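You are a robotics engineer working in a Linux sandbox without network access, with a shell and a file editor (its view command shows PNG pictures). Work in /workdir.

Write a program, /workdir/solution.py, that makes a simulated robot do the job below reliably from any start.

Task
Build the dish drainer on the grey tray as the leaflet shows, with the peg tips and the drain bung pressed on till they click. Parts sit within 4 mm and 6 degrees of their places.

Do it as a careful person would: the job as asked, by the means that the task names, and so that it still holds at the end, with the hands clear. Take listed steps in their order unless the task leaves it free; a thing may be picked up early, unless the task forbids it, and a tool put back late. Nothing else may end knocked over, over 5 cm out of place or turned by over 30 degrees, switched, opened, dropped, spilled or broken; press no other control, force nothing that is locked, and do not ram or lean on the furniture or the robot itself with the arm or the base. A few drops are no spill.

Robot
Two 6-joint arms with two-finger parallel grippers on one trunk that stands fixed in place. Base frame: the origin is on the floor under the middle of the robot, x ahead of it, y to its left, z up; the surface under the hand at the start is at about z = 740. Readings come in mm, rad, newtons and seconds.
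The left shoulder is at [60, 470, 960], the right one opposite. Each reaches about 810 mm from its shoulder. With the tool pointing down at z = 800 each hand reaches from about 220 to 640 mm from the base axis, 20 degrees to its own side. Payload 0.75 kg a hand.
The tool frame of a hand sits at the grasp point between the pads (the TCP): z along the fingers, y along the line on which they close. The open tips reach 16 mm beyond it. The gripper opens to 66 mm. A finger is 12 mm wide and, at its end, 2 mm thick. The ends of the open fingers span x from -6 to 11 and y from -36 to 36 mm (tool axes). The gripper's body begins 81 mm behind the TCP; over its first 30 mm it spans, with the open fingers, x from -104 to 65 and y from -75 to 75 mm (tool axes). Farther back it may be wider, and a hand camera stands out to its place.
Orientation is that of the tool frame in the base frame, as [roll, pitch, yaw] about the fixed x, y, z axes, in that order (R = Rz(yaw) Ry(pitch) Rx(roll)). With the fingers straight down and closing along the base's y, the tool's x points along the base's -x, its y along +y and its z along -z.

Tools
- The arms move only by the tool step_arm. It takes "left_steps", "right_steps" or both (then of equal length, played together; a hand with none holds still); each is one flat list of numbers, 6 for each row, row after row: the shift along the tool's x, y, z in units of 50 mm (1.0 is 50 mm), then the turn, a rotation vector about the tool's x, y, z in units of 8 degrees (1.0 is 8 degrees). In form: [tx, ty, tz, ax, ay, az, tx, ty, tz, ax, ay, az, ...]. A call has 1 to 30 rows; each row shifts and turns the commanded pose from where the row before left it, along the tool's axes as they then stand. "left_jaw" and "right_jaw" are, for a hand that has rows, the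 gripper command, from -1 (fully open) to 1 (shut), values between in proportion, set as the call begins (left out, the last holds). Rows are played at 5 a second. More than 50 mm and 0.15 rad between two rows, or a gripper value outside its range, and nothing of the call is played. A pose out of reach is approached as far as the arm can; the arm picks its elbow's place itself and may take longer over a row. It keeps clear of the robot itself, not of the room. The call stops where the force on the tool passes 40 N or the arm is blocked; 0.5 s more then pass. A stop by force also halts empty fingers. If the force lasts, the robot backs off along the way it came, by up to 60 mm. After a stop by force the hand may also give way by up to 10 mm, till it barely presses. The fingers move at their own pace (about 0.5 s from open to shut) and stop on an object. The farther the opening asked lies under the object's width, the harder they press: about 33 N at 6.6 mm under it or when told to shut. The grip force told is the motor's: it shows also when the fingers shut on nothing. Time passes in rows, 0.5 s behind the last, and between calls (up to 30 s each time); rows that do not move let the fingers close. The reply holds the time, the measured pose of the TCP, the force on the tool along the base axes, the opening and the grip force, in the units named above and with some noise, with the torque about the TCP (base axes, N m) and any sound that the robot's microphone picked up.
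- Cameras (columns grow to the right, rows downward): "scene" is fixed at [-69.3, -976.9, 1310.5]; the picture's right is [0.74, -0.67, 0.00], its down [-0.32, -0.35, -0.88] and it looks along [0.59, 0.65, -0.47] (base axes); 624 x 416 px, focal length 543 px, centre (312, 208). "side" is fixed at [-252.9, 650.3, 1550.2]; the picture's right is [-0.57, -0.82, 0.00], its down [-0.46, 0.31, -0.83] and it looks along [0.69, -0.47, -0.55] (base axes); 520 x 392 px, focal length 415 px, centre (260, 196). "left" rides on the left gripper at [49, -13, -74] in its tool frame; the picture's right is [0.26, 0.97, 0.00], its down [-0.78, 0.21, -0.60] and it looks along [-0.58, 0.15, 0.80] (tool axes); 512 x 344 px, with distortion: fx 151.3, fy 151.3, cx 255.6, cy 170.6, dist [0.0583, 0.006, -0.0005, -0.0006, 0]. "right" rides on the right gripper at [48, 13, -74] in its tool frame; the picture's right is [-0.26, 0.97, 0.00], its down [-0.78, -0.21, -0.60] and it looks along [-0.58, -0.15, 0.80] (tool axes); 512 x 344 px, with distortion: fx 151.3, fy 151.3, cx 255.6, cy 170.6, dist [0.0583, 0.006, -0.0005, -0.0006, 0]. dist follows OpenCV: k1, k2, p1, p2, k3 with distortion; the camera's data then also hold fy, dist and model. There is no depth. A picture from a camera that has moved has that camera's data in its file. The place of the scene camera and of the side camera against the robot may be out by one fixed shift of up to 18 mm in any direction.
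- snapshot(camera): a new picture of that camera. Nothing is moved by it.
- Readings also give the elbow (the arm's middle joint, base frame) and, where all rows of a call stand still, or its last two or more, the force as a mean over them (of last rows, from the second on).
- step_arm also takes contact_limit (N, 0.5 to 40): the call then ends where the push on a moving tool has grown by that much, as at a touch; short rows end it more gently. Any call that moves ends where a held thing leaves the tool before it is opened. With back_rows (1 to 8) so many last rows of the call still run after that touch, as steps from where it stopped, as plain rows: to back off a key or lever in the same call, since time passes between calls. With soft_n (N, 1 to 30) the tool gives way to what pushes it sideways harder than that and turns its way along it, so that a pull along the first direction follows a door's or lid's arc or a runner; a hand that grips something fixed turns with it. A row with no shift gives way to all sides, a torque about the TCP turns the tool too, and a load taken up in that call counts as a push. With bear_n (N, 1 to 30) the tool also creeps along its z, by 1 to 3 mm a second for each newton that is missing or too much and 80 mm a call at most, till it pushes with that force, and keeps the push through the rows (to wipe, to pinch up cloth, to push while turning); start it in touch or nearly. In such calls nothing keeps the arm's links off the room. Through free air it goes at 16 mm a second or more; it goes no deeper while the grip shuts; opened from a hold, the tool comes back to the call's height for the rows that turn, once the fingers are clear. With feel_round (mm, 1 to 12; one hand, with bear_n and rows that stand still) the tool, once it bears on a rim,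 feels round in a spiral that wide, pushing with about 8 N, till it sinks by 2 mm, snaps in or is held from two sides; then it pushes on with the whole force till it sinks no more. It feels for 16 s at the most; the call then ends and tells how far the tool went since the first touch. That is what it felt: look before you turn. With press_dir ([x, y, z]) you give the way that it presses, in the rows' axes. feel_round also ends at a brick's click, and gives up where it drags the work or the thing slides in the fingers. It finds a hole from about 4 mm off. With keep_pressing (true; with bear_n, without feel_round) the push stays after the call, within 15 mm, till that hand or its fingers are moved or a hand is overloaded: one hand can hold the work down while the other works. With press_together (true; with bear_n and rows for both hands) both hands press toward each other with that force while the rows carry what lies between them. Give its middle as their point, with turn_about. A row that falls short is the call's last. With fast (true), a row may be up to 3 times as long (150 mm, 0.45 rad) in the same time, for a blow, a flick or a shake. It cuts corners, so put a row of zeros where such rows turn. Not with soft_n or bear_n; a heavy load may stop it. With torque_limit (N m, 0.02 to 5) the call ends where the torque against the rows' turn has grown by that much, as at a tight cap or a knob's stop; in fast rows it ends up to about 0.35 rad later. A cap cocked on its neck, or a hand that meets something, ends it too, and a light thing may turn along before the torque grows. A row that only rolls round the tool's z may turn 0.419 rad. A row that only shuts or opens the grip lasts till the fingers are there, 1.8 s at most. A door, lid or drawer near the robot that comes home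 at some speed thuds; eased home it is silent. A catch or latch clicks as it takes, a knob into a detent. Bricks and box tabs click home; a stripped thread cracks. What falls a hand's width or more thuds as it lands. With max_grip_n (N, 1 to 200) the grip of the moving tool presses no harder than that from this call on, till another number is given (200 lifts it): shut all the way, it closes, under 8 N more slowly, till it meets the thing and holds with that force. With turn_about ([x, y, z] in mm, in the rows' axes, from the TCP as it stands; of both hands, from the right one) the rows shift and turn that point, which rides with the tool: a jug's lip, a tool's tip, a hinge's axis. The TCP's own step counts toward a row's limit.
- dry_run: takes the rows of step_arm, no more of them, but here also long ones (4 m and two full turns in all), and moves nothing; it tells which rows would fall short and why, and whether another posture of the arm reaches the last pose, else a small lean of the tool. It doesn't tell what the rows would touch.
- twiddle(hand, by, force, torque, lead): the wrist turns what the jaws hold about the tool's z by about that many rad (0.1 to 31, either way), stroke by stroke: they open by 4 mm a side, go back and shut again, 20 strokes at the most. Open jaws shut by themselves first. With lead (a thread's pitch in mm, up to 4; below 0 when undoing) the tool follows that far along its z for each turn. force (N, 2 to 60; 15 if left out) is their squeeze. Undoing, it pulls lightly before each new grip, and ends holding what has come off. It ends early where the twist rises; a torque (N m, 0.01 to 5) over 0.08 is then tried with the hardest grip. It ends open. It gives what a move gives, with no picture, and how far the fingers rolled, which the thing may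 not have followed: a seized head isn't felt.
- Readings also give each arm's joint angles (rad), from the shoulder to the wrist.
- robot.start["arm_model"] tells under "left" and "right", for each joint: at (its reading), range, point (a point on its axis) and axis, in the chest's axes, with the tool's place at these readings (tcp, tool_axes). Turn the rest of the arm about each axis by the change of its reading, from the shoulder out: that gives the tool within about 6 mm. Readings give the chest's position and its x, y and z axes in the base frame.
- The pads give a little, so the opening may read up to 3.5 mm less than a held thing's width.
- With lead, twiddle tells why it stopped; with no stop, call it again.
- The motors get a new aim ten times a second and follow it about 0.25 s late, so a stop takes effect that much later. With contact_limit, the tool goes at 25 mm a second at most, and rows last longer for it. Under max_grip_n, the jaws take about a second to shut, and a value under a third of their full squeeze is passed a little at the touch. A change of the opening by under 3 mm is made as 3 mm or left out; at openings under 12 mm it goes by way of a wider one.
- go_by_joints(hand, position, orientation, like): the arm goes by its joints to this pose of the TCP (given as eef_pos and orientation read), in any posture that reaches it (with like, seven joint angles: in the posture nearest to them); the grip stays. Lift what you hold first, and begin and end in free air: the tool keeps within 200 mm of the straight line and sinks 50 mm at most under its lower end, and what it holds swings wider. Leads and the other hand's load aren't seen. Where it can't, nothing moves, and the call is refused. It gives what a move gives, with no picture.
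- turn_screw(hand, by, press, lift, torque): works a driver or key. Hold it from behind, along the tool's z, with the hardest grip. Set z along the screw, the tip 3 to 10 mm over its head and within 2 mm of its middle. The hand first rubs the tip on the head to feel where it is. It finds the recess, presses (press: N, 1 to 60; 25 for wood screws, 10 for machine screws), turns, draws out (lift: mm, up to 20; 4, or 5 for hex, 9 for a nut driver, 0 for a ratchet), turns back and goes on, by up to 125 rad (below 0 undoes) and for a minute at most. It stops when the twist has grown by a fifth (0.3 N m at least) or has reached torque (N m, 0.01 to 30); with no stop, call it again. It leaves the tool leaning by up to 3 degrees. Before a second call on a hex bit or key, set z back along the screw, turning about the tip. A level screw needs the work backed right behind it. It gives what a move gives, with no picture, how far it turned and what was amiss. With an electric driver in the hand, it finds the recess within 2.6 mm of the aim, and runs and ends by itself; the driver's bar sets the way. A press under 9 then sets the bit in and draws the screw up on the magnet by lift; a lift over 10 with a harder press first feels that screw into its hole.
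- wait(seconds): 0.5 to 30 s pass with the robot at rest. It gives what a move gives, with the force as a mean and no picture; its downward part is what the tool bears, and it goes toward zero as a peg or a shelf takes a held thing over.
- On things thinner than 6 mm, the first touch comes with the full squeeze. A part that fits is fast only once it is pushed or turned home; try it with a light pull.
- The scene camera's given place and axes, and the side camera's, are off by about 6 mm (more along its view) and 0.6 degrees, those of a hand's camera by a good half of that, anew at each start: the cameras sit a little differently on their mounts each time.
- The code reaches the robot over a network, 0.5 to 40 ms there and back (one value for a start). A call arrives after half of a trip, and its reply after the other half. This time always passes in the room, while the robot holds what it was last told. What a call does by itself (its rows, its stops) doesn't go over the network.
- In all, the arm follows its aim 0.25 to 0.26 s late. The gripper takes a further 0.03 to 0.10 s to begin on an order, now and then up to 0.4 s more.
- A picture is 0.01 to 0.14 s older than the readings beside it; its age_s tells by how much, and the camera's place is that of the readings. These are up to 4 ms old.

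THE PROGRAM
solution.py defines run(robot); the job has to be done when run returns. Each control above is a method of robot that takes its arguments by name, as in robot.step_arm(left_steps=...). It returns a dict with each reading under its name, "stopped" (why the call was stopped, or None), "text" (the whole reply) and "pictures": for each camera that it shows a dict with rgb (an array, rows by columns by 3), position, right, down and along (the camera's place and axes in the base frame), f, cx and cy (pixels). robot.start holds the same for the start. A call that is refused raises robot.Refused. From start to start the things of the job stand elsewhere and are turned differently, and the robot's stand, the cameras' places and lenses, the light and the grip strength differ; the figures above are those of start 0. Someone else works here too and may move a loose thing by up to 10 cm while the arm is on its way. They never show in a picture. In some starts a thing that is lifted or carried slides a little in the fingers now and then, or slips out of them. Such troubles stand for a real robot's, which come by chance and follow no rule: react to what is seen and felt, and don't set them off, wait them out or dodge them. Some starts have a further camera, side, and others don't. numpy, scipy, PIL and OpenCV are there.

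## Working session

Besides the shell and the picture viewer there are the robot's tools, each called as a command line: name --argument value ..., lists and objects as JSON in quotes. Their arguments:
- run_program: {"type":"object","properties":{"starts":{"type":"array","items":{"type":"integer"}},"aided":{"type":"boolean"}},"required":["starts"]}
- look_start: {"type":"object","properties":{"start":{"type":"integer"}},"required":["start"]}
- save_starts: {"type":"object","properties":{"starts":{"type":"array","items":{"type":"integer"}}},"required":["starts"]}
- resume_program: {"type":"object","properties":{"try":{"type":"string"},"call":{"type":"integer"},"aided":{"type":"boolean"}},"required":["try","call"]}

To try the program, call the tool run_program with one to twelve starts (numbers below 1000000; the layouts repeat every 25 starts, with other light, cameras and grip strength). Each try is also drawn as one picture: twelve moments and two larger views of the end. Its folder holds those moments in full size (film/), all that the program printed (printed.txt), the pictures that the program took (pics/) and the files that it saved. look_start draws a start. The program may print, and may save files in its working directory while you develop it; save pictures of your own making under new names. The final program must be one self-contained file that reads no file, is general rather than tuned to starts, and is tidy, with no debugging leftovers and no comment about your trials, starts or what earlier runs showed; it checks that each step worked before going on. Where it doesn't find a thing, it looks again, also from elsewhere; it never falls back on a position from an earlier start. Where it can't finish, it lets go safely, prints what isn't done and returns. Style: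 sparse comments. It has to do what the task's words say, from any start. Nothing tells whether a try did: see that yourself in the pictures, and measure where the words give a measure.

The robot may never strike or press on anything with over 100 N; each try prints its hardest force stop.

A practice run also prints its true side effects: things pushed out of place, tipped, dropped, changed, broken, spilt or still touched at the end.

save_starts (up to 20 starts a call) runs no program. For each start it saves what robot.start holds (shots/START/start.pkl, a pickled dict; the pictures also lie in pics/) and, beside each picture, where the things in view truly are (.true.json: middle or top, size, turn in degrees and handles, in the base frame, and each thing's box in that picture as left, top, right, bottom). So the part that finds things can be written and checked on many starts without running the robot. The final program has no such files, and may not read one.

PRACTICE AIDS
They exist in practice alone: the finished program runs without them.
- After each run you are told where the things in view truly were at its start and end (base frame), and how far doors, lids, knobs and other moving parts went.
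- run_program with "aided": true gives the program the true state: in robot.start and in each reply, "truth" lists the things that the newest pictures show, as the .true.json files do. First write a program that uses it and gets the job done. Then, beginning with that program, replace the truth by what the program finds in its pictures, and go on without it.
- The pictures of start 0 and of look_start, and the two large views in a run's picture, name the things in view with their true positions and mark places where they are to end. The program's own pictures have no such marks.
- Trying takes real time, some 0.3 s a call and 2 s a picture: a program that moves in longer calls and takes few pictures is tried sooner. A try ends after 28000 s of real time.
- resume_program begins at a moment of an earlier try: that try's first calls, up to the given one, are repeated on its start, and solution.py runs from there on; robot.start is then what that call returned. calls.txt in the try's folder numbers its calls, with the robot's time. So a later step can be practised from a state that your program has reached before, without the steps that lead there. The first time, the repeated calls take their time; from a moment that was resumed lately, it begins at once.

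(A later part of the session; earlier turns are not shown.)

```bash
cd /workdir; cat dev/src/j_*
```

```text
SWEEPS = {'right': [((-176, -280, 240), 0, 0, 0), ((-86, -250, 210), 15, 15, 0), ((-86, -110, 230), 70, 25, 60),
                    ((-245, -200, 190), 30, 0, 0), ((-255, -400, 190), 0, 0, 0), ((-136, -380, 160), -80, 10, -60),
                    ((-250, -600, 190), -20, 0, 0), ((-46, -560, 190), 20, 15, 0), ((20, -700, 190), 0, 20, -10),
                    ((-190, -680, 160), 0, 15, -90)],
          'left': [((-176, 80, 250), 0, 0, 0), ((-96, 80, 230), -30, 25, -30), ((-226, 0, 210), -70, 10, -70),
                   ((-255, -60, 200), -10, 0, 0), ((-156, 170, 210), 50, 20, -20), ((-250, 130, 180), 0, 0, 0)]}
SLIDE = [3, 0.3, 3, 0.02, 0.12, 0.02]
CREEP = [0.1, 0.05, 0.1, 0.003, 0.015, 0.003]
NUDGE = [3, 3, 0.3, 0.002, 0.002, 0.025]


class Setback(Exception):
    """A step did not work and is to be tried afresh."""


class Mover(Planner):
    """Single moves, looks and searches."""

    def checked(self, arm, reply):
        """Notices a lost load and a stopped move."""
        thing = arm.held
        if thing and arm.width < 0.4 * arm.grip.width:
            self.let_go(arm)
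            thing.lost = True
            raise Setback(f'the {thing.kind} slipped out')
        if reply['stopped']:
            raise Setback('a move was stopped')

    def travel(self, arm, T, opening=None):
        for care in (1, 0.4, 0.1):
            path = self.route(arm, arm.links.solve(T), max(arm.width, opening or 0), care)
            if path:
                return self.checked(arm, arm.follow(path, opening))
        raise Setback('no clear way')

    def glide(self, arm, T, step=12):
        self.checked(arm, arm.follow(arm.line(arm.T, T, step)))

    def jaws(self, arm, opening, force=200):
        return arm.play(arm.aim[None], opening, max_grip_n=force)

    def park(self, arm):
        home = hand_pose((300, arm.links.shoulder[1], 1060))
        if norm(arm.T[:3, 3] - home[:3, 3]) > 60:
            self.travel(arm, home, None if arm.held else OPEN)

    def make_room(self, arm, point):
        """Parks the other arm if it is near the point."""
        other = self.other(arm)
        if np.sign(other.links.shoulder[1]) * (other.T[1, 3] - point[1]) < 330:
            self.park(other)

    def take_up(self, arm, thing, grip):
        """Enters in the map that the shut fingers hold the thing."""
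        local = inv(arm.T) @ thing.T
        turns = inv(TURNS[thing.kind] @ grip.T)
        ideal = turns[np.argmin(norm(rotvec(local @ inv(turns))))]
        pinch = EZ * grip.depth
        slide = pinch - carry(ideal @ inv(local), pinch)
        thing.attach(arm, pose(slide * [1, 0, 1]) @ ideal, [1.5, 0.8, 1.5, 0.03, 0.04, 0.03], pinch)
        arm.held, arm.grip = thing, grip
        self.handled.add(thing.kind)

    def let_go(self, arm):
        """Enters in the map that the held thing is loose again."""
        thing, arm.held = arm.held, None
        local = inv(self.mat.T) @ thing.T
        thing.attach(self.mat, local, [1.5, 1.5, 1.5, 0.02, 0.02, 0.02], local[:3, 3])

    def refit(self, view, thing, sigma):
        """Fits a thing that may have shifted, with all on it: where it was, or farther off if that matches clearly better."""
        things, before = self.family([thing]), self.save()
        self.fit(view, things)
        plain, fitted, results = quality(things), self.save(), [(t.match, t.shown) for t in things]
        self.restore(before)
        thing.loosen(sigma)
        if not self.register(view, things, 1.15, max(plain + 0.05, 0.66), 1 + (plain < 0.8)):
            self.restore(fitted if plain > 0.55 else before)
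            for t, result in zip(things, results):
                t.match, t.shown = result

    def amiss(self, thing, least, showing=0):
        """If enough of a thing and all on it should have shown in the last picture, and did not match."""
        things = self.family([thing])
        return sum(t.shown for t in things) >= showing and quality(things) < least

    def look(self, arm, *unsure):
        """Corrects the map by a new picture. Loose things that no longer match are sought nearby, or else noted as lost."""
        view = arm.snapshot()
        self.tray.loosen([0.15, 0.15, 0, 0, 0, 0.0007])
        for thing in self.things:
            thing.match = thing.shown = 0
        known = [self.mat] + self.known(self.family(unsure))
        before = self.save()
        self.fit(view, known)
        odd = [t for t in known if t.parent is self.mat and self.amiss(t, 0.58, 14 + t.shape.size / 8)
               and norm(middle(t) - view.camera.T[:3, 3]) < 250 + t.shape.size / 2]
        if odd:
            self.restore(before)
            self.fit(view, [t for t in known if t not in self.family(odd)])
        for thing in odd + list(unsure):
            self.refit(view, thing, SLIDE if thing.parent in self.arms else NUDGE)
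        for thing in odd:
            thing.lost = self.amiss(thing, 0.5)
        return view

    def tour(self, arm, poses, look):
        """Goes to those poses that it can, and returns what look gives at each."""
        views = []
        for T in poses:
            T = arm.links.tool(arm.nearest(T))
            try:
                self.make_room(arm, T[:3, 3])
                if strain(arm, T) < NEVER and self.scene(arm).gap(loaded(arm, OPEN), T) > 15:
                    self.travel(arm, T, None if arm.held else OPEN)
                    views.append(look())
            except Setback:
                self.back_off(arm)
        return views

    def sweep(self, arm, scatter, look):
        """Pictures of the arm's side of the mat."""
        jitter = scatter * self.random.normal(size=(len(SWEEPS[arm.hand]), 3))
        return self.tour(arm, [hand_pose(carry(self.mat.T, np.add(place, (20 * x, 40 * y, 0))), yaw + 40 * turn, lean, toward)
                               for (place, yaw, lean, toward), (x, y, turn) in zip(SWEEPS[arm.hand], jitter)], look)

    def views_of(self, point, distance, count, *unsure):
        """Frozen views of a point from different sides, taken by the arm that is best placed."""
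        arm = min(self.arms, key=lambda arm: norm(point - arm.links.shoulder) + 120 * bool(arm.held))
        bearing = np.arctan2(*(point - arm.links.shoulder)[1::-1]) / DEG
        poses, scene, body = [], self.scene(), loaded(arm, OPEN)
        for turn in self.random.uniform(-15, 15) + np.array([0, -55, 55, -25, 25, -90, 90]):
            for lean, far in itertools.product((8, 25, 42), (0, 50, 100)):
                T = hand_pose(point, bearing + turn, lean, bearing + turn / 2) @ pose((-28, 0, -distance - far))
                if len(poses) < count and strain(arm, T) < 8 and scene.gap(body, T) > 20 and T[2, 3] > 800:
                    poses.append(T)
                    break
        return self.tour(arm, poses, lambda: self.look(arm, *unsure).frozen(self.mat))

    def confirm(self, thing, views):
        """Takes close pictures of where a lost thing seems to be, and tells if it is there."""
        point, thing.lost = middle(thing), True
        close = self.views_of(point, 45 + 0.45 * thing.shape.size, 2)
        views += close
        reach = 25 + 0.7 * thing.shape.size
        mosaic = Mosaic(close, point - reach, point + reach, cell_for(thing))
        thing.lost = not close or self.find(thing, mosaic, 1.05 if thing.kind in SNAPPING else 0.85) < 0.66
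        return not thing.lost

    def search_in(self, thing, views, low, high, mosaic=None):
        """Seeks a lost thing in the views; what is small or not plain is checked from close by."""
        for _ in range(3):
            fitness = self.find(thing, mosaic or Mosaic(views, low, high, cell_for(thing)))
            thing.lost, mosaic = fitness < 0.85 or thing.kind in SNAPPING, None
            if not thing.lost or fitness < 0.3 or self.confirm(thing, views):
                break
        return not thing.lost

    def locate(self, thing):
        """Finds a lost thing: near where it was, or else anywhere."""
        point, reach = np.r_[middle(thing)[:2], MAT_Z], 130 + 0.6 * thing.shape.size
        views = self.views_of(point, 130 + 0.2 * thing.shape.size, 3)
        if views and self.search_in(thing, views, point - reach, point + reach):
            return True
        for arm in self.arms:
            views += self.sweep(arm, 1, lambda: self.look(arm).frozen(self.mat))
        return self.search_in(thing, views, self.mat.T[:2, 3] + SEARCH_LOW, self.mat.T[:2, 3] + SEARCH_HIGH)

    def back_off(self, arm):
        """Gets a hand out of touch after a mishap."""
        arm.anchor()
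        if self.scene(arm).gap(loaded(arm, arm.width), arm.T) < 12:
            goal = raised(arm.T, 35) if arm.held else arm.T @ BACK
            arm.follow(arm.line(arm.T, arm.links.tool(arm.nearest(goal)), 10))
            arm.anchor()

    def survey(self):
        """Learns the errors of both arms and finds all parts."""
        self.find_bench()
        pictures = {}
        for arm in self.arms:
            arm.anchor()
        for arm in self.arms:
            pictures[arm] = self.sweep(arm, 0, arm.snapshot)
            self.find_mount(arm, pictures[arm])
            self.calibrate(arm, pictures[arm], [self.mat, self.holder])

        def views(things):
            return [view for arm in self.arms for view in self.calibrate(arm, pictures[arm], things)]

        low, high = self.mat.T[:2, 3] + SEARCH_LOW, self.mat.T[:2, 3] + SEARCH_HIGH
        frozen = views([self.mat, self.holder])
        self.tray = self.unseen('tray')
        if self.search_in(self.tray, frozen, low, high) or self.locate(self.tray):
            self.tray.loosen([2, 2, 0, 0, 0, 0.01])
            frozen = views(self.family([self.mat]))
        mosaic = Mosaic(list(frozen), low, high)
        for kind, count in LOOSE.items():
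            for _ in range(count):
                self.search_in(self.unseen(kind), frozen, low, high, mosaic)

    def unseen(self, kind):
        thing = Thing(self, kind, self.mat, pose((-120, -350, 0)), np.ones(6))
        thing.lost = True
        return thing


def cell_for(thing):
    return 4 if thing.kind in ('tray', 'holder') else 2.5
```

```bash
cd /workdir; cat dev/src/k_*; cat dev/exp/e3.py dev/exp/log.py
```

```text
FLOOR = 5.0
SQUEEZE = {'tip': 6, 'bung': 7, 'cup': 9}
FEELERS = np.array([(0, 0), (0, 0)] + [(radius * np.cos(angle), radius * np.sin(angle)) for radius, count in ((1, 4), (1.9, 6))
                                       for angle in np.arange(count) * FULL / count + radius])
DEPTHS = np.array([2.5, 5.5, 9, 14, 20, 28, 38, 48, 58])
TRIES = 10


def nearest_turn(thing, T):
    """The turn about its own axis that leaves a thing as it is and brings pose T nearest to its pose."""
    yaw = np.arctan2(*(inv(T) @ thing.T)[1::-1, 0])
    return pose(turn=EZ * (yaw if len(TURNS[thing.kind]) > 2 else np.pi * np.round(yaw / np.pi)))


class Fitting:
    """Lowers what an arm holds into a seat, which it enters by the given travel."""

    def __init__(self, world, arm, seat, travel):
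        self.world, self.arm, self.thing, self.seat, self.travel, self.clicks = world, arm, arm.held, seat, travel, world.clicks
        self.turn = inv(seat()) @ world.offers(arm, self.thing, seat(), travel + 12, [present_grip(arm)])[1][0] @ self.thing.local

    def tool(self, height, aside=(0, 0), lean=(0, 0, 0)):
        """The tool's pose that has the thing's foot so far over its seat."""
        T = pose((*aside, height)) @ self.seat() @ self.turn
        T = spin(lean, T[:3, 3]) @ T @ inv(self.thing.local)
        if strain(self.arm, T) >= NEVER and self.miss()[2] > self.travel:
            raise Setback(f'the {self.thing.kind} is held badly')
        return T

    def miss(self):
        return self.thing.T[:3, 3] - self.seat()[:3, 3]

    def watch(self):
        self.thing.loosen(CREEP)
        self.world.watch(self.arm, *[self.world.tray] * (self.travel > 0), self.thing)

    def hover(self, aside, lean=(0, 0, 0)):
        """Comes to rest just over the seat's mouth."""
        self.arm.settle(self.tool(self.travel + 5, aside, lean), EZ * 6)
        self.watch()
        for _ in range(4):
            self.arm.settle(self.tool(self.travel + 2.5 + 6 * norm(lean), aside, lean), EZ * 6)
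            if norm(self.miss()[:2] - aside) < (0.45 if self.travel else 3):
                break
        self.world.trace('near', aside, self.miss(), quality([self.thing]))

    def sink(self, depths, aside, lean=(0, 0, 0), slack=2.2):
        """Goes down by steps till the thing stays behind."""
        for height in self.travel - depths:
            if height < self.miss()[2] - 0.5:
                self.world.checked(self.arm, self.arm.advance(self.tool(height, aside, lean)))
                self.world.trace('down', height, self.miss(), self.arm.force, self.arm.width)
                if self.miss()[2] > height + slack:
                    break

    def hook(self, number):
        """Dips the edge of a leaning foot into the hole, draws it against the hole's wall and rights it there."""
        arm, travel, scene, hand = self.arm, self.travel, self.world.scene(self.arm), hand_solid(self.arm.grip.opening)
        ways = about(2, np.arange(8) * FULL / 8)[:, :3, 0]
        tools = [spin(np.cross(EZ, way) * 10 * DEG, self.seat()[:3, 3] + EZ * travel) @ self.tool(travel) for way in ways]
        costs = np.array([strain(arm, T) + crowding(scene.gap(hand, T) - 4) for T in tools])
        way = ways[np.argmin(costs + min(number, 2) * self.world.random.random(8))]
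        lean, short = np.cross(EZ, way) * 10 * DEG, -2.3 * way[:2]
        self.world.glide(arm, self.tool(travel + 11, short, lean))
        self.hover(short, lean)
        self.sink(np.array([0.5, 2, 3.5]), short, lean, 1.2)
        touch, mouth, shares = self.miss()[2], self.thing.T[:3, 3], np.r_[np.linspace(0, 1, 8), 1]
        for poses, drags in (([self.tool(touch - 1.5 * s, short * (1 - s), lean) for s in shares], shares),
                             ([self.tool(touch - 1.5 - 4 * s, (0, 0), lean * (1 - s)) for s in shares], 1 - shares ** 2)):
            self.world.checked(arm, arm.bear_along(poses, 1.5 * (np.outer(drags[1:], way) - EZ), mouth))
        arm.turning = np.sign(arm.links.solve(self.tool(travel - 8)) - arm.links.solve(self.tool(travel - 4)))

    def lower(self):
        """Tries gently, and a little aside each time, till the thing is in."""
        world, travel = self.world, self.travel
        world.come_over(self.arm, self.tool(travel + 12))
        world.travel(self.arm, self.tool(travel + 12))
        self.watch()
        for number, aside in enumerate(FEELERS[:12 if travel else 2]):
            if self.thing.kind == 'peg':
                self.hook(number)
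                aside = (0, 0)
            else:
                self.hover(aside)
            self.sink(np.r_[DEPTHS[DEPTHS < travel - 2], travel + 0.5], aside)
            if self.miss()[2] < max(2.5, travel - 2.5 if self.thing.kind in SNAPPING else min(6, 0.3 * travel)):
                return
            if self.miss()[2] < travel - 4:
                world.glide(self.arm, self.tool(travel + 6), 5)
            world.tray.loosen([0.5, 0.5, 0, 0, 0, 0.003])
        raise Setback(f'the {self.thing.kind} did not go in')

    def press(self):
        """Presses straight down, harder and harder, with a new grip if need be; tells if the thing clicked."""
        world, arm = self.world, self.arm
        for most in (22, 26, 34):
            world.jaws(arm, 0)
            T, point = self.tool(0), self.thing.T[:3, 3]
            for force in range(6, most + 1, 4):
                if world.clicks == self.clicks and arm.T[2, 3] > T[2, 3] - 5:
                    reply = arm.advance(raised(T, arm.T[2, 3] - T[2, 3] - 1), arm.push_for(-EZ * force, point))
                    world.trace('push', force, arm.T[:3, 3] - T[:3, 3], arm.force, arm.width, reply['text'])
            arm.anchor()
            if world.clicks > self.clicks:
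                return True
            world.jaws(arm, arm.grip.opening)
            arm.settle(raised(T, 1.5), EZ * 4)
        return False


class Builder(Mover):
    """The steps of the leaflet."""

    def trace(self, *words):
        pass

    def list_steps(self):
        """Each step has a kind of part, its seat on the tray, how far it goes in, and the steps that it rests on."""
        def steps(kind, seats, travel, on=()):
            seats = sorted(seats, key=lambda T: -norm(carry(self.tray.T, T[:3, 3]) - self.right.links.shoulder))
            return [SimpleNamespace(kind=kind, seat=T, travel=travel, on=list(on), part=None, tries=0) for T in seats]

        rails = steps('hoop rail', [pose((D.hx, y, FLOOR)) for y in (D.hy0, D.hy1)], 17)
        peg_rail = steps('peg rail', [pose((0, D.py, FLOOR))], 17)
        hoops = steps('hoop', [pose((D.hx + x, -28, FLOOR), EZ * np.pi / 2) for x in range(-85, 86, 34)], 22, rails)
        pegs = steps('peg', [pose((x, D.py, FLOOR)) for x in (-85, 0, 85)], 24, peg_rail)
        tips = [steps('tip', [raised(peg.seat, 106.5)], 11.5, [peg])[0] for peg in pegs]
        bung = steps('bung', [pose((D.boss_x, D.boss_y, FLOOR))], 8.3)
        cup = steps('cup', [pose((D.ring_x, D.ring_y, FLOOR))], 13)
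        return rails + peg_rail + hoops + pegs + tips + bung + cup + steps('strainer', [raised(cup[0].seat, 4)], 68, cup)

    def seat(self, step):
        """Where a step's part has to go, by where the parts under it really sit."""
        T = self.tray.T @ step.seat
        moves = [under.part.T @ inv(self.tray.T @ under.seat @ nearest_turn(under.part, self.tray.T @ under.seat)) for under in step.on]
        if step.kind == 'hoop':
            feet = [carry(move, carry(self.tray.T, np.array([step.seat[0, 3], under.seat[1, 3], 25])))
                    for move, under in zip(moves, step.on)]
            across = unit((feet[0] - feet[1]) * [1, 1, 0])
            return from_axes(np.r_[np.mean(feet, 0)[:2], T[2, 3]], across * np.sign(across @ T[:3, 0]),
                             np.cross(EZ, across) * np.sign(across @ T[:3, 0]), EZ)
        mouth = T[:3, 3] + EZ * step.travel
        return pose(carry(moves[0], mouth) - mouth) @ T if moves else T

    def sits(self, step, part):
        """If the part is in its place."""
        T = self.tray.T @ step.seat
        T = T @ nearest_turn(part, T)
        shift = middle(part) - carry(T, part.shape.middle)
        axes = [2] if len(TURNS[part.kind]) > 2 else [0, 2]
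        return not part.lost and norm(shift) < 4 and all(part.T[:3, i] @ T[:3, i] > np.cos(6 * DEG) for i in axes)

    def pin(self, step, part):
        """Enters in the map that the part is in the step's seat, with the play that it has there."""
        T, parent = self.seat(step), step.on[0].part if len(step.on) == 1 else self.tray
        local = inv(parent.T) @ T @ nearest_turn(part, T)
        tilt = 0.002 if 'rail' in part.kind else 0.012
        part.attach(parent, local, [0.3, 0.3, 0.8 if part.kind in SNAPPING else 0.2, tilt, tilt, 0.003], local[:3, 3])

    def watch(self, arm, *unsure):
        """Looks, and gives up the attempt if something is not where the map has it."""
        self.look(arm, *unsure)
        for thing in unsure:
            thing.lost = thing.parent not in self.arms and self.amiss(thing, 0.55)
        for thing in self.things:
            if thing.lost and thing not in self.missing:
                raise Setback(f'the {thing.kind} is not where it was')

    def come_over(self, arm, T, opening=None):
        """Stops well above a pose, to see that the way down is free."""
        self.make_room(arm, T[:3, 3])
        if norm(arm.T[:3, 3] - T[:3, 3]) > 70:
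            above = arm.links.tool(arm.nearest(raised(T, 55)))
            if strain(arm, above) < NEVER and self.scene(arm).gap(loaded(arm, opening or arm.width), above) > 8:
                self.travel(arm, above, opening)
                self.watch(arm, *filter(None, [arm.held]))

    def close_on(self, arm, thing, grip, relative):
        """Brings the open hand from close by to its pose relative to the thing, and shuts it."""
        for _ in range(2):
            self.watch(arm, thing)
            shift, _ = offset(arm.T, thing.T @ relative @ BACK)
            if norm(shift) < 4:
                break
            self.glide(arm, thing.T @ relative @ BACK)
        self.glide(arm, thing.T @ relative @ pose(-EZ * 12))
        self.look(arm, thing)
        arm.settle(thing.T @ relative, -arm.T[:3, 2] * 10)
        if norm(offset(arm.T, thing.T @ relative)[0]) > 1.5:
            arm.settle(thing.T @ relative, -arm.T[:3, 2] * 6)
        self.jaws(arm, 0, SQUEEZE.get(thing.kind, 200))
        if not 0.4 * grip.width < arm.width < grip.width + 4:
            self.jaws(arm, grip.opening)
            thing.lost = thing.parent not in self.arms
            raise Setback(f'the grip missed the {thing.kind}')

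    def fetch(self, thing, plan):
        arm, relative = plan.arm, inv(thing.T) @ plan.tool
        self.come_over(arm, thing.T @ relative @ BACK, plan.grip.opening)
        self.travel(arm, thing.T @ relative @ BACK, plan.grip.opening)
        thing.loosen([1, 1, 0.5, 0.005, 0.005, 0.01])
        self.close_on(arm, thing, plan.grip, relative)
        self.take_up(arm, thing, plan.grip)
        self.glide(arm, raised(arm.T, 32), 8)
        self.look(arm, thing)

    def hand_over(self, thing, plan):
        giver, taker, passing = plan.arm, plan.passing.taker, plan.passing
        relative = nearest_turn(thing, giver.T @ inv(plan.grip.T)).T @ plan.grip.T @ inv(passing.giving) @ passing.taking
        self.make_room(giver, passing.giving[:3, 3])
        self.travel(giver, passing.giving)
        thing.loosen(CREEP)
        self.look(giver, thing)
        self.travel(taker, thing.T @ relative @ BACK, passing.grip.opening)
        giver.anchor()
        self.close_on(taker, thing, passing.grip, relative)
        self.jaws(giver, plan.grip.opening)
        giver.held = None
        self.take_up(taker, thing, passing.grip)
        self.glide(giver, giver.T @ BACK)
        self.look(taker, thing)
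        self.park(giver)

    def release(self, arm):
        self.jaws(arm, arm.grip.opening)
        self.let_go(arm)

    def lay_down(self, arm, T):
        thing = arm.held
        Fitting(self, arm, lambda: T, 0).lower()
        self.release(arm)
        self.glide(arm, arm.T @ BACK)
        self.watch(arm, thing)

    def unload(self, arm):
        """Lays what the hand holds on a free spot of the mat, turned as it is."""
        thing, body = arm.held, loaded(arm, arm.grip.opening)
        spots, room = self.spots(thing)
        self.back_off(arm)
        for spot in spots[np.argsort(norm(spots - middle(thing)) - 10 * room.clip(max=30))[:40]]:
            T = pose(spot - middle(thing)) @ arm.T
            T = raised(T, spot[2] + 3 - (carry(T, body.probes[:, :3])[:, 2] - body.probes[:, 3]).min())
            if max(strain(arm, T), strain(arm, raised(T, 40))) < NEVER and self.scene(arm).gap(body, T) > 2:
                self.make_room(arm, spot)
                self.travel(arm, raised(T, 40))
                self.glide(arm, T, 6)
                self.release(arm)
                thing.lost = True
                return self.glide(arm, raised(arm.T, 40))
        raise Setback(f'no room to lay the {thing.kind} down')

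    def fit_in(self, arm, thing, step):
        fitting = Fitting(self, arm, lambda: self.seat(step), step.travel)
        fitting.lower()
        if thing.kind in SNAPPING and fitting.press():
            self.clicked.add(thing)
        self.release(arm)
        self.pin(step, thing)
        self.tray.loosen([0.5, 0.5, 0, 0, 0, 0.003])
        self.glide(arm, arm.T @ BACK)
        self.look(arm, self.tray)
        self.trace('released', step.kind, thing.T[:3, 3] - self.seat(step)[:3, 3], quality([thing]), thing.shown, thing in self.clicked)
        if thing not in self.clicked and (self.amiss(thing, 0.55) or not self.sits(step, thing)):
            self.recheck(step, thing)

    def recheck(self, step, part):
        """Looks from two more sides if a part is in its seat; if not, it is lost."""
        part.lost = True
        views = self.views_of(middle(part), 45 + 0.45 * part.shape.size, 2, self.tray)
        self.pin(step, part)
        results = []
        for view in views:
            self.fit(view, [part])
            results.append(copy.copy(part))
        part.lost = quality(results) < 0.5
        self.trace('rechecked', step.kind, part.T[:3, 3] - self.seat(step)[:3, 3], quality(results), len(views))

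    def free(self, kind):
        return [t for t in self.parts(kind) if not t.lost and all(t is not step.part for step in self.steps)]

    def attempt(self, step):
        """Gets a part to the step's seat, by as many stages as it takes."""
        for arm in self.arms:
            if arm.held and arm.held.kind != step.kind:
                self.unload(arm)
        for _ in range(6):
            free = [arm.held for arm in self.arms if arm.held] or sorted(self.free(step.kind), key=lambda t: (
                not self.sits(step, t), t.parent is self.holder, self.failures.get(t, 0), t.T[1, 3]))
            thing, plan = next(((t, plan) for t in free for plan in [self.plan(t, self.seat(step), step.travel + 12)] if plan), (None, None))
            if plan is None:
                self.missing -= set(self.parts(step.kind))
                for t in free:
                    if t.parent in self.arms:
                        self.unload(t.parent)
                    t.lost = True
                raise Setback(f'no {step.kind} can be brought there')
            self.failures[thing] = self.failures.get(thing, 0) + 1
            self.trace('plan', step.kind, plan)
            if plan.arm.held is not thing:
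                self.fetch(thing, plan)
            if hasattr(plan, 'passing'):
                self.hand_over(thing, plan)
            elif hasattr(plan, 'stop'):
                self.lay_down(plan.arm, plan.stop)
            else:
                return self.fit_in(plan.arm, thing, step)

    def recover(self):
        """Finds what was lost, the biggest things first."""
        for thing in sorted((t for t in self.things if t.lost and t not in self.missing), key=lambda t: -t.shape.size):
            if not self.locate(thing):
                self.missing.add(thing)

    def review(self):
        """Notes which steps are done, and returns those that are not."""
        for step in self.steps:
            if step.part and (step.part.lost or step.part.parent in [self.mat, *self.arms]):
                step.part = None
            for part in self.free(step.kind) if not step.part and all(under.part for under in step.on) else ():
                if part.parent not in self.arms and self.sits(step, part) and (part in self.clicked or step.kind not in SNAPPING):
                    step.part = part
                    if part.parent is self.mat:
                        self.pin(step, part)
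        return [step for step in self.steps if not step.part]

    def inspect(self):
        """Looks the drainer over once more; a part that does not show in its place is sought."""
        results = {step.part: [] for step in self.steps}

        def look():
            self.look(self.right, self.tray)
            for part in results:
                results[part].append(copy.copy(part))

        point = middle(self.tray) + EZ * 60
        bearing = np.arctan2(*(point - self.right.links.shoulder)[1::-1]) / DEG
        self.tour(self.right, [hand_pose(point, bearing + turn, 22, bearing + turn) @ pose((-28, 0, -150)) for turn in (-40, 0, 40)], look)
        self.trace('inspected', [round(quality(shots), 2) for shots in results.values()])
        for step in self.steps:
            if quality(results[step.part]) < 0.45 and sum(shot.shown for shot in results[step.part]) > 25:
                self.recheck(step, step.part)

    def build(self):
        """Does the steps in their order, each till it is done or has failed too often."""
        self.missing, self.clicked, self.failures, self.steps = set(), set(), {}, []
        self.survey()
        self.recover()
        self.steps, inspected, shaken = self.list_steps(), False, False
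        self.trace('surveyed')
        for _ in range(TRIES * len(self.steps)):
            try:
                for arm in self.arms if shaken else ():
                    self.back_off(arm)
                shaken = False
                self.recover()
                pending = self.review()
                if pending and pending[0].tries < TRIES:
                    self.whim, inspected = min(pending[0].tries, 3), False
                    pending[0].tries += 1
                    if self.tray.lost:
                        self.missing.discard(self.tray)
                    else:
                        self.attempt(pending[0])
                elif pending or inspected:
                    break
                else:
                    self.inspect()
                    inspected = True
            except (Setback, self.robot.Refused) as setback:
                self.trace('setback', str(setback))
                shaken = True

    def finish(self):
        """Frees the hands and takes them away."""
        for arm in self.arms:
            for action in (self.back_off, self.unload, self.unload, self.park, self.back_off, self.park):
                if arm.held or action != self.unload:
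                    with contextlib.suppress(Setback, self.robot.Refused):
                        action(arm)


def run(robot):
    builder = Builder(robot)
    builder.build()
    builder.finish()
    pending = builder.review()
    print('Not done: ' + ', '.join(step.kind for step in pending) if pending else 'The drainer is built.')
def run(robot):
    tap=Tap(robot); w=Builder(tap); t0=time.time()
    try: w.build(); w.finish()
    except Exception as e:
        import traceback; tap.note('error',traceback.format_exc()); print('ERR',repr(e))
    tap.note('end',state(w)); tap.dump(); print('done',sum(s.part is not None for s in w.steps),'setbacks',sum(l[0]=='note' and l[2]=='setback' for l in tap.log),'calls',tap.n,'cpu',round(time.process_time()),'wall',round(time.time()-t0))
import pickle, time
cv2.setNumThreads(1)
class Tap:
    """Wraps the robot and records all."""
    def __init__(s,robot): s.r=robot; s.start=robot.start; s.log=[]; s.n=s.pics=0; s.Refused=robot.Refused
    def __getattr__(s,name):
        def f(**k):
            s.n+=1
            try: r=getattr(s.r,name)(**k)
            except s.Refused as e: s.log.append(('refused',s.n,name,k,str(e))); raise
            c=dict(r); c.pop('truth',None)
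            if c.get('pictures'):
                c['pictures']={n:{**p,'rgb':s.pics} for n,p in c['pictures'].items()}; s.pics+=1
            s.log.append(('call',s.n,name,k,c)); return r
        return f
    def note(s,*a): s.log.append(('note',s.n)+a)
    def dump(s): pickle.dump((s.start,s.log),open('log.pkl','wb'))
def state(w):
    return dict(things=[(t.kind,t.T,t.match,t.shown) for t in w.things],lost=[t.lost for t in w.things],cpu=time.process_time(),arms={a.hand:dict(T=a.T,q=a.q,bias=a.bias,camera=a.camera.T,aim=a.aim,width=a.width,held=None if a.held is None else w.things.index(a.held)) for a in w.arms})
def plain(x):
    if isinstance(x,Arm): return x.hand
    if isinstance(x,SimpleNamespace): return {k:plain(v) for k,v in vars(x).items()}
    return x
_look=Mover.look
def look(s,arm,*u):
    v=_look(s,arm,*u); s.robot.note('look',arm.hand,state(s),[s.things.index(t) for t in u]); return v
Mover.look=look
_find=World.find
def find(s,t,m,*a):
    q=_find(s,t,m,*a); s.robot.note('find',t.kind,s.things.index(t),q,t.T,len(m.views)); return q
World.find=find
Builder.trace=lambda s,*a: s.robot.note(*map(plain,a))
```

```bash
cd /workdir/dev; cat h3.py h5.py lib.py redo.py s2.py fake.py; cat ed.py n.sh
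```

```text
from lib import *
s=pickle.load(open('/workdir/shots/0/start.pkl','rb'))
def doubt(kind,g,hand):
    pic=s['pictures'][hand]; M=inv(read_pose(s,hand))@camera_pose(pic)
    X=inv(g.T); up=X[:3,2]
    W=g.T  # thing frame as world
    v=View(pic,SimpleNamespace(T=W@M)); marks=SHAPES[kind].marks; rel=inv(v.camera.T)
    seen,pix,nor,w,_=v.trace(marks,rel)
    ok=(w>0); ok[ok]=~hidden(v.camera.T[:3,3],carry(v.camera.T,seen[ok]),hand_parts(g.width-1.5,W,1.5)[1:]+[placed(kind,pose(),-.3)])
    P=carry(v.camera.T,seen); push=np.stack([dot(v.project(carry(rel,P+e*.05))-pix,nor)/.05 for e in np.eye(3)],1)
    J=np.hstack([push,cross(P,push)])[ok]; w=w[ok]; p=pix[ok]; n=nor[ok]
    # correlated edge bias along each edge
    d=norm(p[:,None]-p); C=0.35**2*np.exp(-(d/25)**2)*np.clip(n@n.T,0,1)**4+np.diag(0.8**2/w/0.6)+0.3**2
    pinch=carry(W,EZ*g.depth); A=np.hstack([np.vstack([W[:3,:3],np.zeros((3,3))]),screw(W[:3,:3].T,pinch)])
    prior=A@np.diag(np.square([2,.5,2,.04,.06,.04]))@A.T
    cov=inv(inv(prior)+J.T@inv(C)@J); out=[]
    for x in (-48,48):
        F=np.hstack([np.eye(3),-np.cross(np.eye(3),[x,0,0]).T*-1]); c=F@cov@F.T; out.append(np.sqrt(np.diag(c)))
    return np.max(out,0)
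from h3 import *
for x in (0,18,-18):
  print('spot',x,'leans',list(range(-45,61,15)))
  for roll in (-60,-40,-30,-20,0,20,30,40,60):
    o=[]
    for lean in range(-45,61,15):
        g=make_grips('hoop',7,[((x,0,88),EX,6,0)],[roll],[lean])
        o.append(f"{norm(doubt('hoop',g[0],'right')[:2]):.1f}/{carry(g[0].T,np.array([48,13,-74.]))[1]:4.0f}" if g else '    -   ')
    print(f'{roll:4d}',*o)
import glob,os,sys,pickle,time
os.environ.setdefault('OMP_NUM_THREADS','1'); os.environ.setdefault('OPENBLAS_NUM_THREADS','1')
sys.path.insert(0,'/workdir/dev')
for _f in sorted(glob.glob('/workdir/dev/src/*.py')): exec(compile(open(_f).read(),_f,'exec'))
from show import sheet
np.set_printoptions(precision=2,suppress=True,linewidth=170)
def overlay(chart,view,z=2,things=None,crop=None):
    im=cv2.resize(view.rgb,None,fx=z,fy=z,interpolation=cv2.INTER_CUBIC)
    for t,m in chart.visible(view,things or chart.things).items():
        _,u,n,w,_=view.trace(m,inv(view.camera.T)@t.T)
        for p in u[w>0]: cv2.circle(im,tuple(int(k) for k in np.rint(((p+.5)*z-.5)*8)),5+z,(255,0,255),-1,cv2.LINE_AA,3)
    return im if crop is None else im[crop[1]*z:crop[3]*z,crop[0]*z:crop[2]*z]
"""world_at(run,n): the map as logged at the last look before call n (poses only); views_at: frozen views."""
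from ov import *
CACHE={}
def load(run):
    if run not in CACHE: CACHE.clear(); CACHE[run]=looks(run)
    return CACHE[run]
def world_at(run,n):
    s,log,L=load(run)
    class R:
        start=s
        def snapshot(self,camera): return s
    w=Builder(R()); st=L[max(k for k in L if k<=n)][2]
    for a in w.arms:
        d=st['arms'][a.hand]; a.errors=np.r_[d['bias'],np.zeros(6)]
        a.read([l[4] for l in log if l[0]=='call' and l[1]<=n and 'left_width' in l[4]][-1]); a.camera.local=inv(d['T'])@d['camera']
    for (k,T,m,sh),lost in list(zip(st['things'],st['lost']))[4:]:
        if k in('bench','mat'): t=w.mat=Thing(w,'mat',None,T,[0]*6)
        else: t=Thing(w,k,w.mat,inv(w.mat.T)@T,[1,1,1,.01,.01,.01]); t.lost=lost
    if not w.parts('holder'): Thing(w,'holder',w.mat,pose(),[0]*6)
    w.holder,w.tray=w.parts('holder')[0],w.parts('tray')[0]
    for a in w.arms:
        d=st['arms'][a.hand]
        if d['held'] is not None: t=a.held=w.things[d['held']]; t.attach(a,inv(d['T'])@t.T,[1,1,1,.01,.01,.01])
    w.missing=set(); w.log=log
    return w
def views_at(run,ns,w):
    L=load(run)[2]; out=[]
    for n in ns:
        pic,hand,st,_=L[n]; v=View(decode(pic),SimpleNamespace(T=st['arms'][hand]['camera'])); i=0 if hand=='left' else 2
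        v.fingers=[SimpleNamespace(kind=k,T=T,margin=1.5,shape=SHAPES[k]) for k,T,_,_ in st['things'][i:i+2]]; out.append(v.frozen(w.mat))
    return out
def crop(w,v,t,r=40,size=200,dots=True):
    u=np.clip(v.project(carry(inv(v.camera.T),middle(t))).astype(int),r,v.size-r-1)
    return cv2.resize(overlay(w,v,3,[t] if dots else [w.mat],(u[0]-r,u[1]-r,u[0]+r,u[1]+r)),(size,size),interpolation=cv2.INTER_AREA)
"""Survey offline from the sweep pictures only (no close views)."""
from rp import *
import resource
def survey(run):
    r=Replay(run,60); w=Builder(r); out=[]
    def confirm(t,v): t.lost=False; return True
    w.confirm=confirm; w.locate=lambda t:False
    _f=w.find
    def find(t,m,*a):
        t0=time.time(); q=_f(t,m,*a); out.append(f"{t.kind}:{q:.2f}({t.T[0,3]:.0f},{t.T[1,3]:.0f},{t.T[2,3]-w.mat.T[2,3]:.0f})@{np.degrees(np.arccos(t.T[2,2].clip(-1,1))):.0f} {time.time()-t0:.0f}s"); return q
    w.find=find; t0=time.time()
    try: w.survey()
    except End as e: out.append(f'end {e}')
    print(run[5:],f'matz {w.mat.T[2,3]:.1f}',*out,f'| {time.time()-t0:.0f}s',resource.getrusage(0).ru_maxrss//1000,'MB',flush=True); return w
if __name__=='__main__':
    for run in sys.argv[1:]: survey('runs/'+run)
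"""Logic test: perfect arms, no vision. python dev/fake.py starts..."""
import sys; sys.path.insert(0,'/workdir/dev')
from lib import *
import json
SAG*=0; FRICTION*=0; LOAD_FRICTION*=0; GIVE*=0.1
NAME={'drainer tray':'tray','cutlery cup':'cup','lift out strainer':'strainer','peg tip':'tip'}
class Refused(Exception): pass
class Fake:
    Refused=Refused
    def __init__(s,st):
        s.start=pickle.load(open(f'/workdir/shots/{st}/start.pkl','rb')); s.L={h:Links(s.start,h) for h in('left','right')}
        s.q={h:s.L[h].angles(s.start,h) for h in s.L}; s.w={h:66. for h in s.L}; s.expect={}; s.n=0; s.rows=0
    def snapshot(s,camera): return s.start
    def reply(s):
        r=dict(stopped=None,text=''); s.n+=1
        for h in s.L:
            T=s.L[h].tool(s.q[h]); r[h+'_eef_pos']=T[:3,3]; r[h+'_orientation']=Rotation.from_matrix(T[:3,:3]).as_euler('xyz')
            r[h+'_joint angles']=np.insert(s.q[h]*s.L[h].signs,2,0); r[h+'_width']=s.w[h]; r[h+'_ft_force']=[0,0,0]
        return r
    def go_by_joints(s,hand,position,orientation,like):
        s.q[hand]=np.array(like)[JOINTS]*s.L[hand].signs; return s.reply()
    def step_arm(s,**k):
        for h in s.L:
            if h+'_steps' in k:
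                T=s.L[h].tool(s.q[h]); rows=np.reshape(k[h+'_steps'],(-1,6)); s.rows+=len(rows)
                assert len(rows)<=30 and norm(rows[:,:3]).max()<=1 and norm(rows[:,3:]).max()*8*DEG<=.15
                for r in rows: T=T@pose(r[:3]*50,r[3:]*8*DEG)
                s.q[h]=s.L[h].solve(T)
                if h+'_jaw' in k: o=(1-k[h+'_jaw'])*33; s.w[h]=o if o>1 else s.expect[h]
        return s.reply()
def truth(st):
    T={}
    for f in glob.glob(f'/workdir/shots/{st}/pics/*.true.json'):
        d=json.load(open(f)); d=d if isinstance(d,list) else d.get('things',d)
        for t in d: T[(t['name'],tuple(np.round(t['centre'])))]=t
    return list(T.values())
FOUND=pickle.load(open('/workdir/dev/found.pkl','rb')) if os.path.exists('/workdir/dev/found.pkl') else {}
class B(Builder):
    def survey(w):
        T=truth(w.st); H=[t for t in T if t['name']=='plate hoop']
        w.mat=Thing(w,'mat',None,pose((*np.mean([t['centre'] for t in H],0)[:2],750),EZ*(H[0]['yaw']+90)*DEG),[1]*6); w.holder=Thing(w,'holder',w.mat,pose(),[1]*6)
        for kind,slots in (('hoop',HOOP_SLOTS),('peg',PEG_SLOTS)):
            for S in slots: Thing(w,kind,w.holder,S,[1]*6)
        add=lambda k,X: Thing(w,k,w.mat,inv(w.mat.T)@X,[1]*6)
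        if w.st%25 in FOUND:
            for k,X in FOUND[w.st%25]: add(k,X)
        else:
            for t in T:
                k=NAME.get(t['name'],t['name'])
                if k in LOOSE or k=='tray':
                    add(k,w.top_outward(k,pose(t['centre'],EZ*t['yaw']*DEG)@pose(turn=EX*t['tilt']*DEG)@pose(-SHAPES[k].middle)))
            for p in ((-230,100,0),(-200,20,0))[:3-len(w.parts('tip'))]: Thing(w,'tip',w.mat,pose(p),[1]*6)
            Thing(w,'bung',w.mat,pose((-235,-640,0)),[1]*6)
        w.tray=w.parts('tray')[0]
    def look(w,arm,*u):
        for t in w.things: t.match,t.shown=.8,50
        return SimpleNamespace(frozen=lambda g:None)
    def locate(w,t): t.lost=False; return True
    def close_on(w,arm,thing,grip,rel): w.robot.expect[arm.hand]=grip.width; super().close_on(arm,thing,grip,rel)
    def trace(w,*a):
        if a[0]=='push': w.clicks+=1
        if a[0]=='plan':
            p=a[2]; w.out.append(a[1][0]+('r' if 'rail' in a[1] else '')+':'+f"{p.arm.hand[0].upper()}{'>' if hasattr(p,'passing') else '_' if hasattr(p,'stop') else ''}{p.cost:.0f}")
        if a[0]=='setback':
            w.out.append('['+a[1]+']')
            if sum(o[0]=='[' for o in w.out)>3: raise KeyError
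if __name__=='__main__':
    for st in map(int,sys.argv[1:]):
        r=Fake(st); w=B(r); w.st=st; w.out=[]; t0=time.time()
        try: w.build(); w.finish()
        except KeyError: pass
        print(st,*w.out,'pending',len(w.review()),'calls',r.n,'rows',r.rows,f'{time.time()-t0:.0f}s',flush=True)
def sub(f,a,b):
    import glob
    p=f if '/' in f else glob.glob('/workdir/dev/src/'+f+'*.py')[0]; s=open(p).read(); assert s.count(a)==1,(f,s.count(a),a); open(p,'w').write(s.replace(a,b))
#!/bin/bash
python /workdir/dev/notes.py "$@" | sed 's/np.float64//g; s/\([0-9]\.[0-9][0-9]\)[0-9]*/\1/g; s/  */ /g' | cut -c1-${W:-130}
```

```bash
cd /workdir/dev; python h5.py; cat h1.py; python h1.py 2>&1 | tail -40
```

```text
spot 0 leans [-45, -30, -15, 0, 15, 30, 45, 60]
 -60 1.0/  27 1.3/  46 1.7/  63 1.6/  77 2.2/  85 2.4/  88 2.7/  85 0.7/  78
 -40 1.1/  25 1.4/  40 1.3/  52 0.6/  62 1.7/  68 1.9/  70 2.2/  69 2.4/  63
 -30 1.2/  23 1.4/  34 1.2/  44 0.6/  52 1.6/  57 1.8/  58 2.1/  57 2.3/  52
 -20 1.2/  20 1.4/  28 0.9/  35 0.9/  40 1.5/  43 1.8/  44 2.0/  43 2.2/  40
   0 1.2/  13 1.3/  13 0.7/  13 1.3/  13 1.5/  13 1.7/  13 1.9/  13 4.0/  13
  20 1.2/   4 2.8/  -4 0.7/ -10 1.4/ -15 1.6/ -19 1.8/ -20 2.0/ -19 4.0/ -16
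  30 3.0/  -0 0.6/ -12 0.7/ -22 1.5/ -29 1.7/ -34 1.8/ -36 2.1/ -34 3.7/ -30
  40 1.3/  -5 0.5/ -20 0.7/ -32 1.6/ -42 1.8/ -48 2.0/ -51 2.2/ -49 2.4/ -43
  60 1.0/ -14 0.5/ -33 0.9/ -50 2.0/ -64 2.1/ -72 2.2/ -75 2.5/ -72 2.6/ -65
spot 18 leans [-45, -30, -15, 0, 15, 30, 45, 60]
 -60 0.8/  27 1.3/  46 1.9/  63 1.9/  77 0.7/  85 2.0/  88 2.3/  85     -   
 -40 0.9/  25 1.3/  40 1.7/  52 0.7/  62 0.7/  68 1.6/  70 1.9/  69 2.2/  63
 -30 0.9/  23 1.3/  34 1.6/  44 0.5/  52 0.7/  57 1.5/  58 1.8/  57 2.1/  52
 -20 0.9/  20 1.3/  28 1.6/  35 0.5/  40 1.2/  43 1.5/  44 1.7/  43 2.0/  40
   0 1.0/  13 1.3/  13 1.4/  13 0.7/  13 1.1/  13 1.3/  13 1.6/  13 3.0/  13
  20 0.9/   4 3.7/  -4 0.7/ -10 0.8/ -15 1.1/ -19 1.4/ -20 1.7/ -19 3.0/ -16
  30 2.6/  -0 1.2/ -12 0.5/ -22 0.7/ -29 1.2/ -34 1.5/ -36 1.8/ -34 2.0/ -30
  40 1.1/  -5 1.0/ -20 0.4/ -32 0.7/ -42 1.3/ -48 1.6/ -51 1.9/ -49 2.1/ -43
  60 0.7/ -14 0.9/ -33 0.4/ -50 0.6/ -64 1.5/ -72 1.8/ -75 2.1/ -72     -   
spot -18 leans [-45, -30, -15, 0, 15, 30, 45, 60]
 -60 1.3/  27 1.2/  46 1.3/  63 3.5/  77 3.5/  85 3.5/  88 3.5/  85 0.7/  78
 -40 1.4/  25 1.6/  40 0.6/  52 2.7/  62 2.7/  68 2.8/  70 3.0/  69 3.0/  63
 -30 1.4/  23 1.6/  34 0.7/  44 2.4/  52 2.5/  57 2.7/  58 2.8/  57 3.2/  52
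 -20 1.5/  20 1.6/  28 0.8/  35 2.3/  40 2.4/  43 2.6/  44 2.7/  43 4.8/  40
   0 1.4/  13 0.8/  13 1.5/  13 2.1/  13 2.4/  13 2.5/  13 4.7/  13 5.7/  13
  20 1.4/   4 1.9/  -4 2.2/ -10 2.3/ -15 2.5/ -19 2.7/ -20 4.7/ -19 3.5/ -16
  30 2.0/  -0 0.8/ -12 2.5/ -22 2.5/ -29 2.7/ -34 2.8/ -36 3.3/ -34 2.6/ -30
  40 0.8/  -5 0.7/ -20 2.7/ -32 2.8/ -42 2.9/ -48 3.0/ -51 3.1/ -49 2.9/ -43
  60 0.6/ -14 0.7/ -33 3.4/ -50 3.4/ -64 3.4/ -72 3.5/ -75 2.4/ -72 2.1/ -65
import sys; sys.path.insert(0,'/workdir/dev')
from ov import *
for run in sys.argv[1:]:
    s,log=pickle.load(open(run+'/log.pkl','rb')); print(run); cur=None; n=0
    for l in log:
        if l[0]!='note': continue
        if l[2]=='plan' and l[3]=='hoop' and 'passing' not in l[4] and 'stop' not in l[4]:
            g=l[4]['grip']['T']; cur=[l[1],l[4]['arm'][0],'grip',carry(g,EZ*l[4]['grip']['depth']).round(0),'z',g[:3,2].round(2),'y',g[:3,1].round(2),'blind',round(l[4]['grip']['blind'],1)]; near=0; q=[]
        if l[2]=='near' and cur: near+=1; q.append(l[5])
        if l[2] in('released','setback') and cur:
            print(*cur,'tries',near,'q',np.round(q[:3],2),l[2]); cur=None; n+=1
            if l[2]=='setback': break
```

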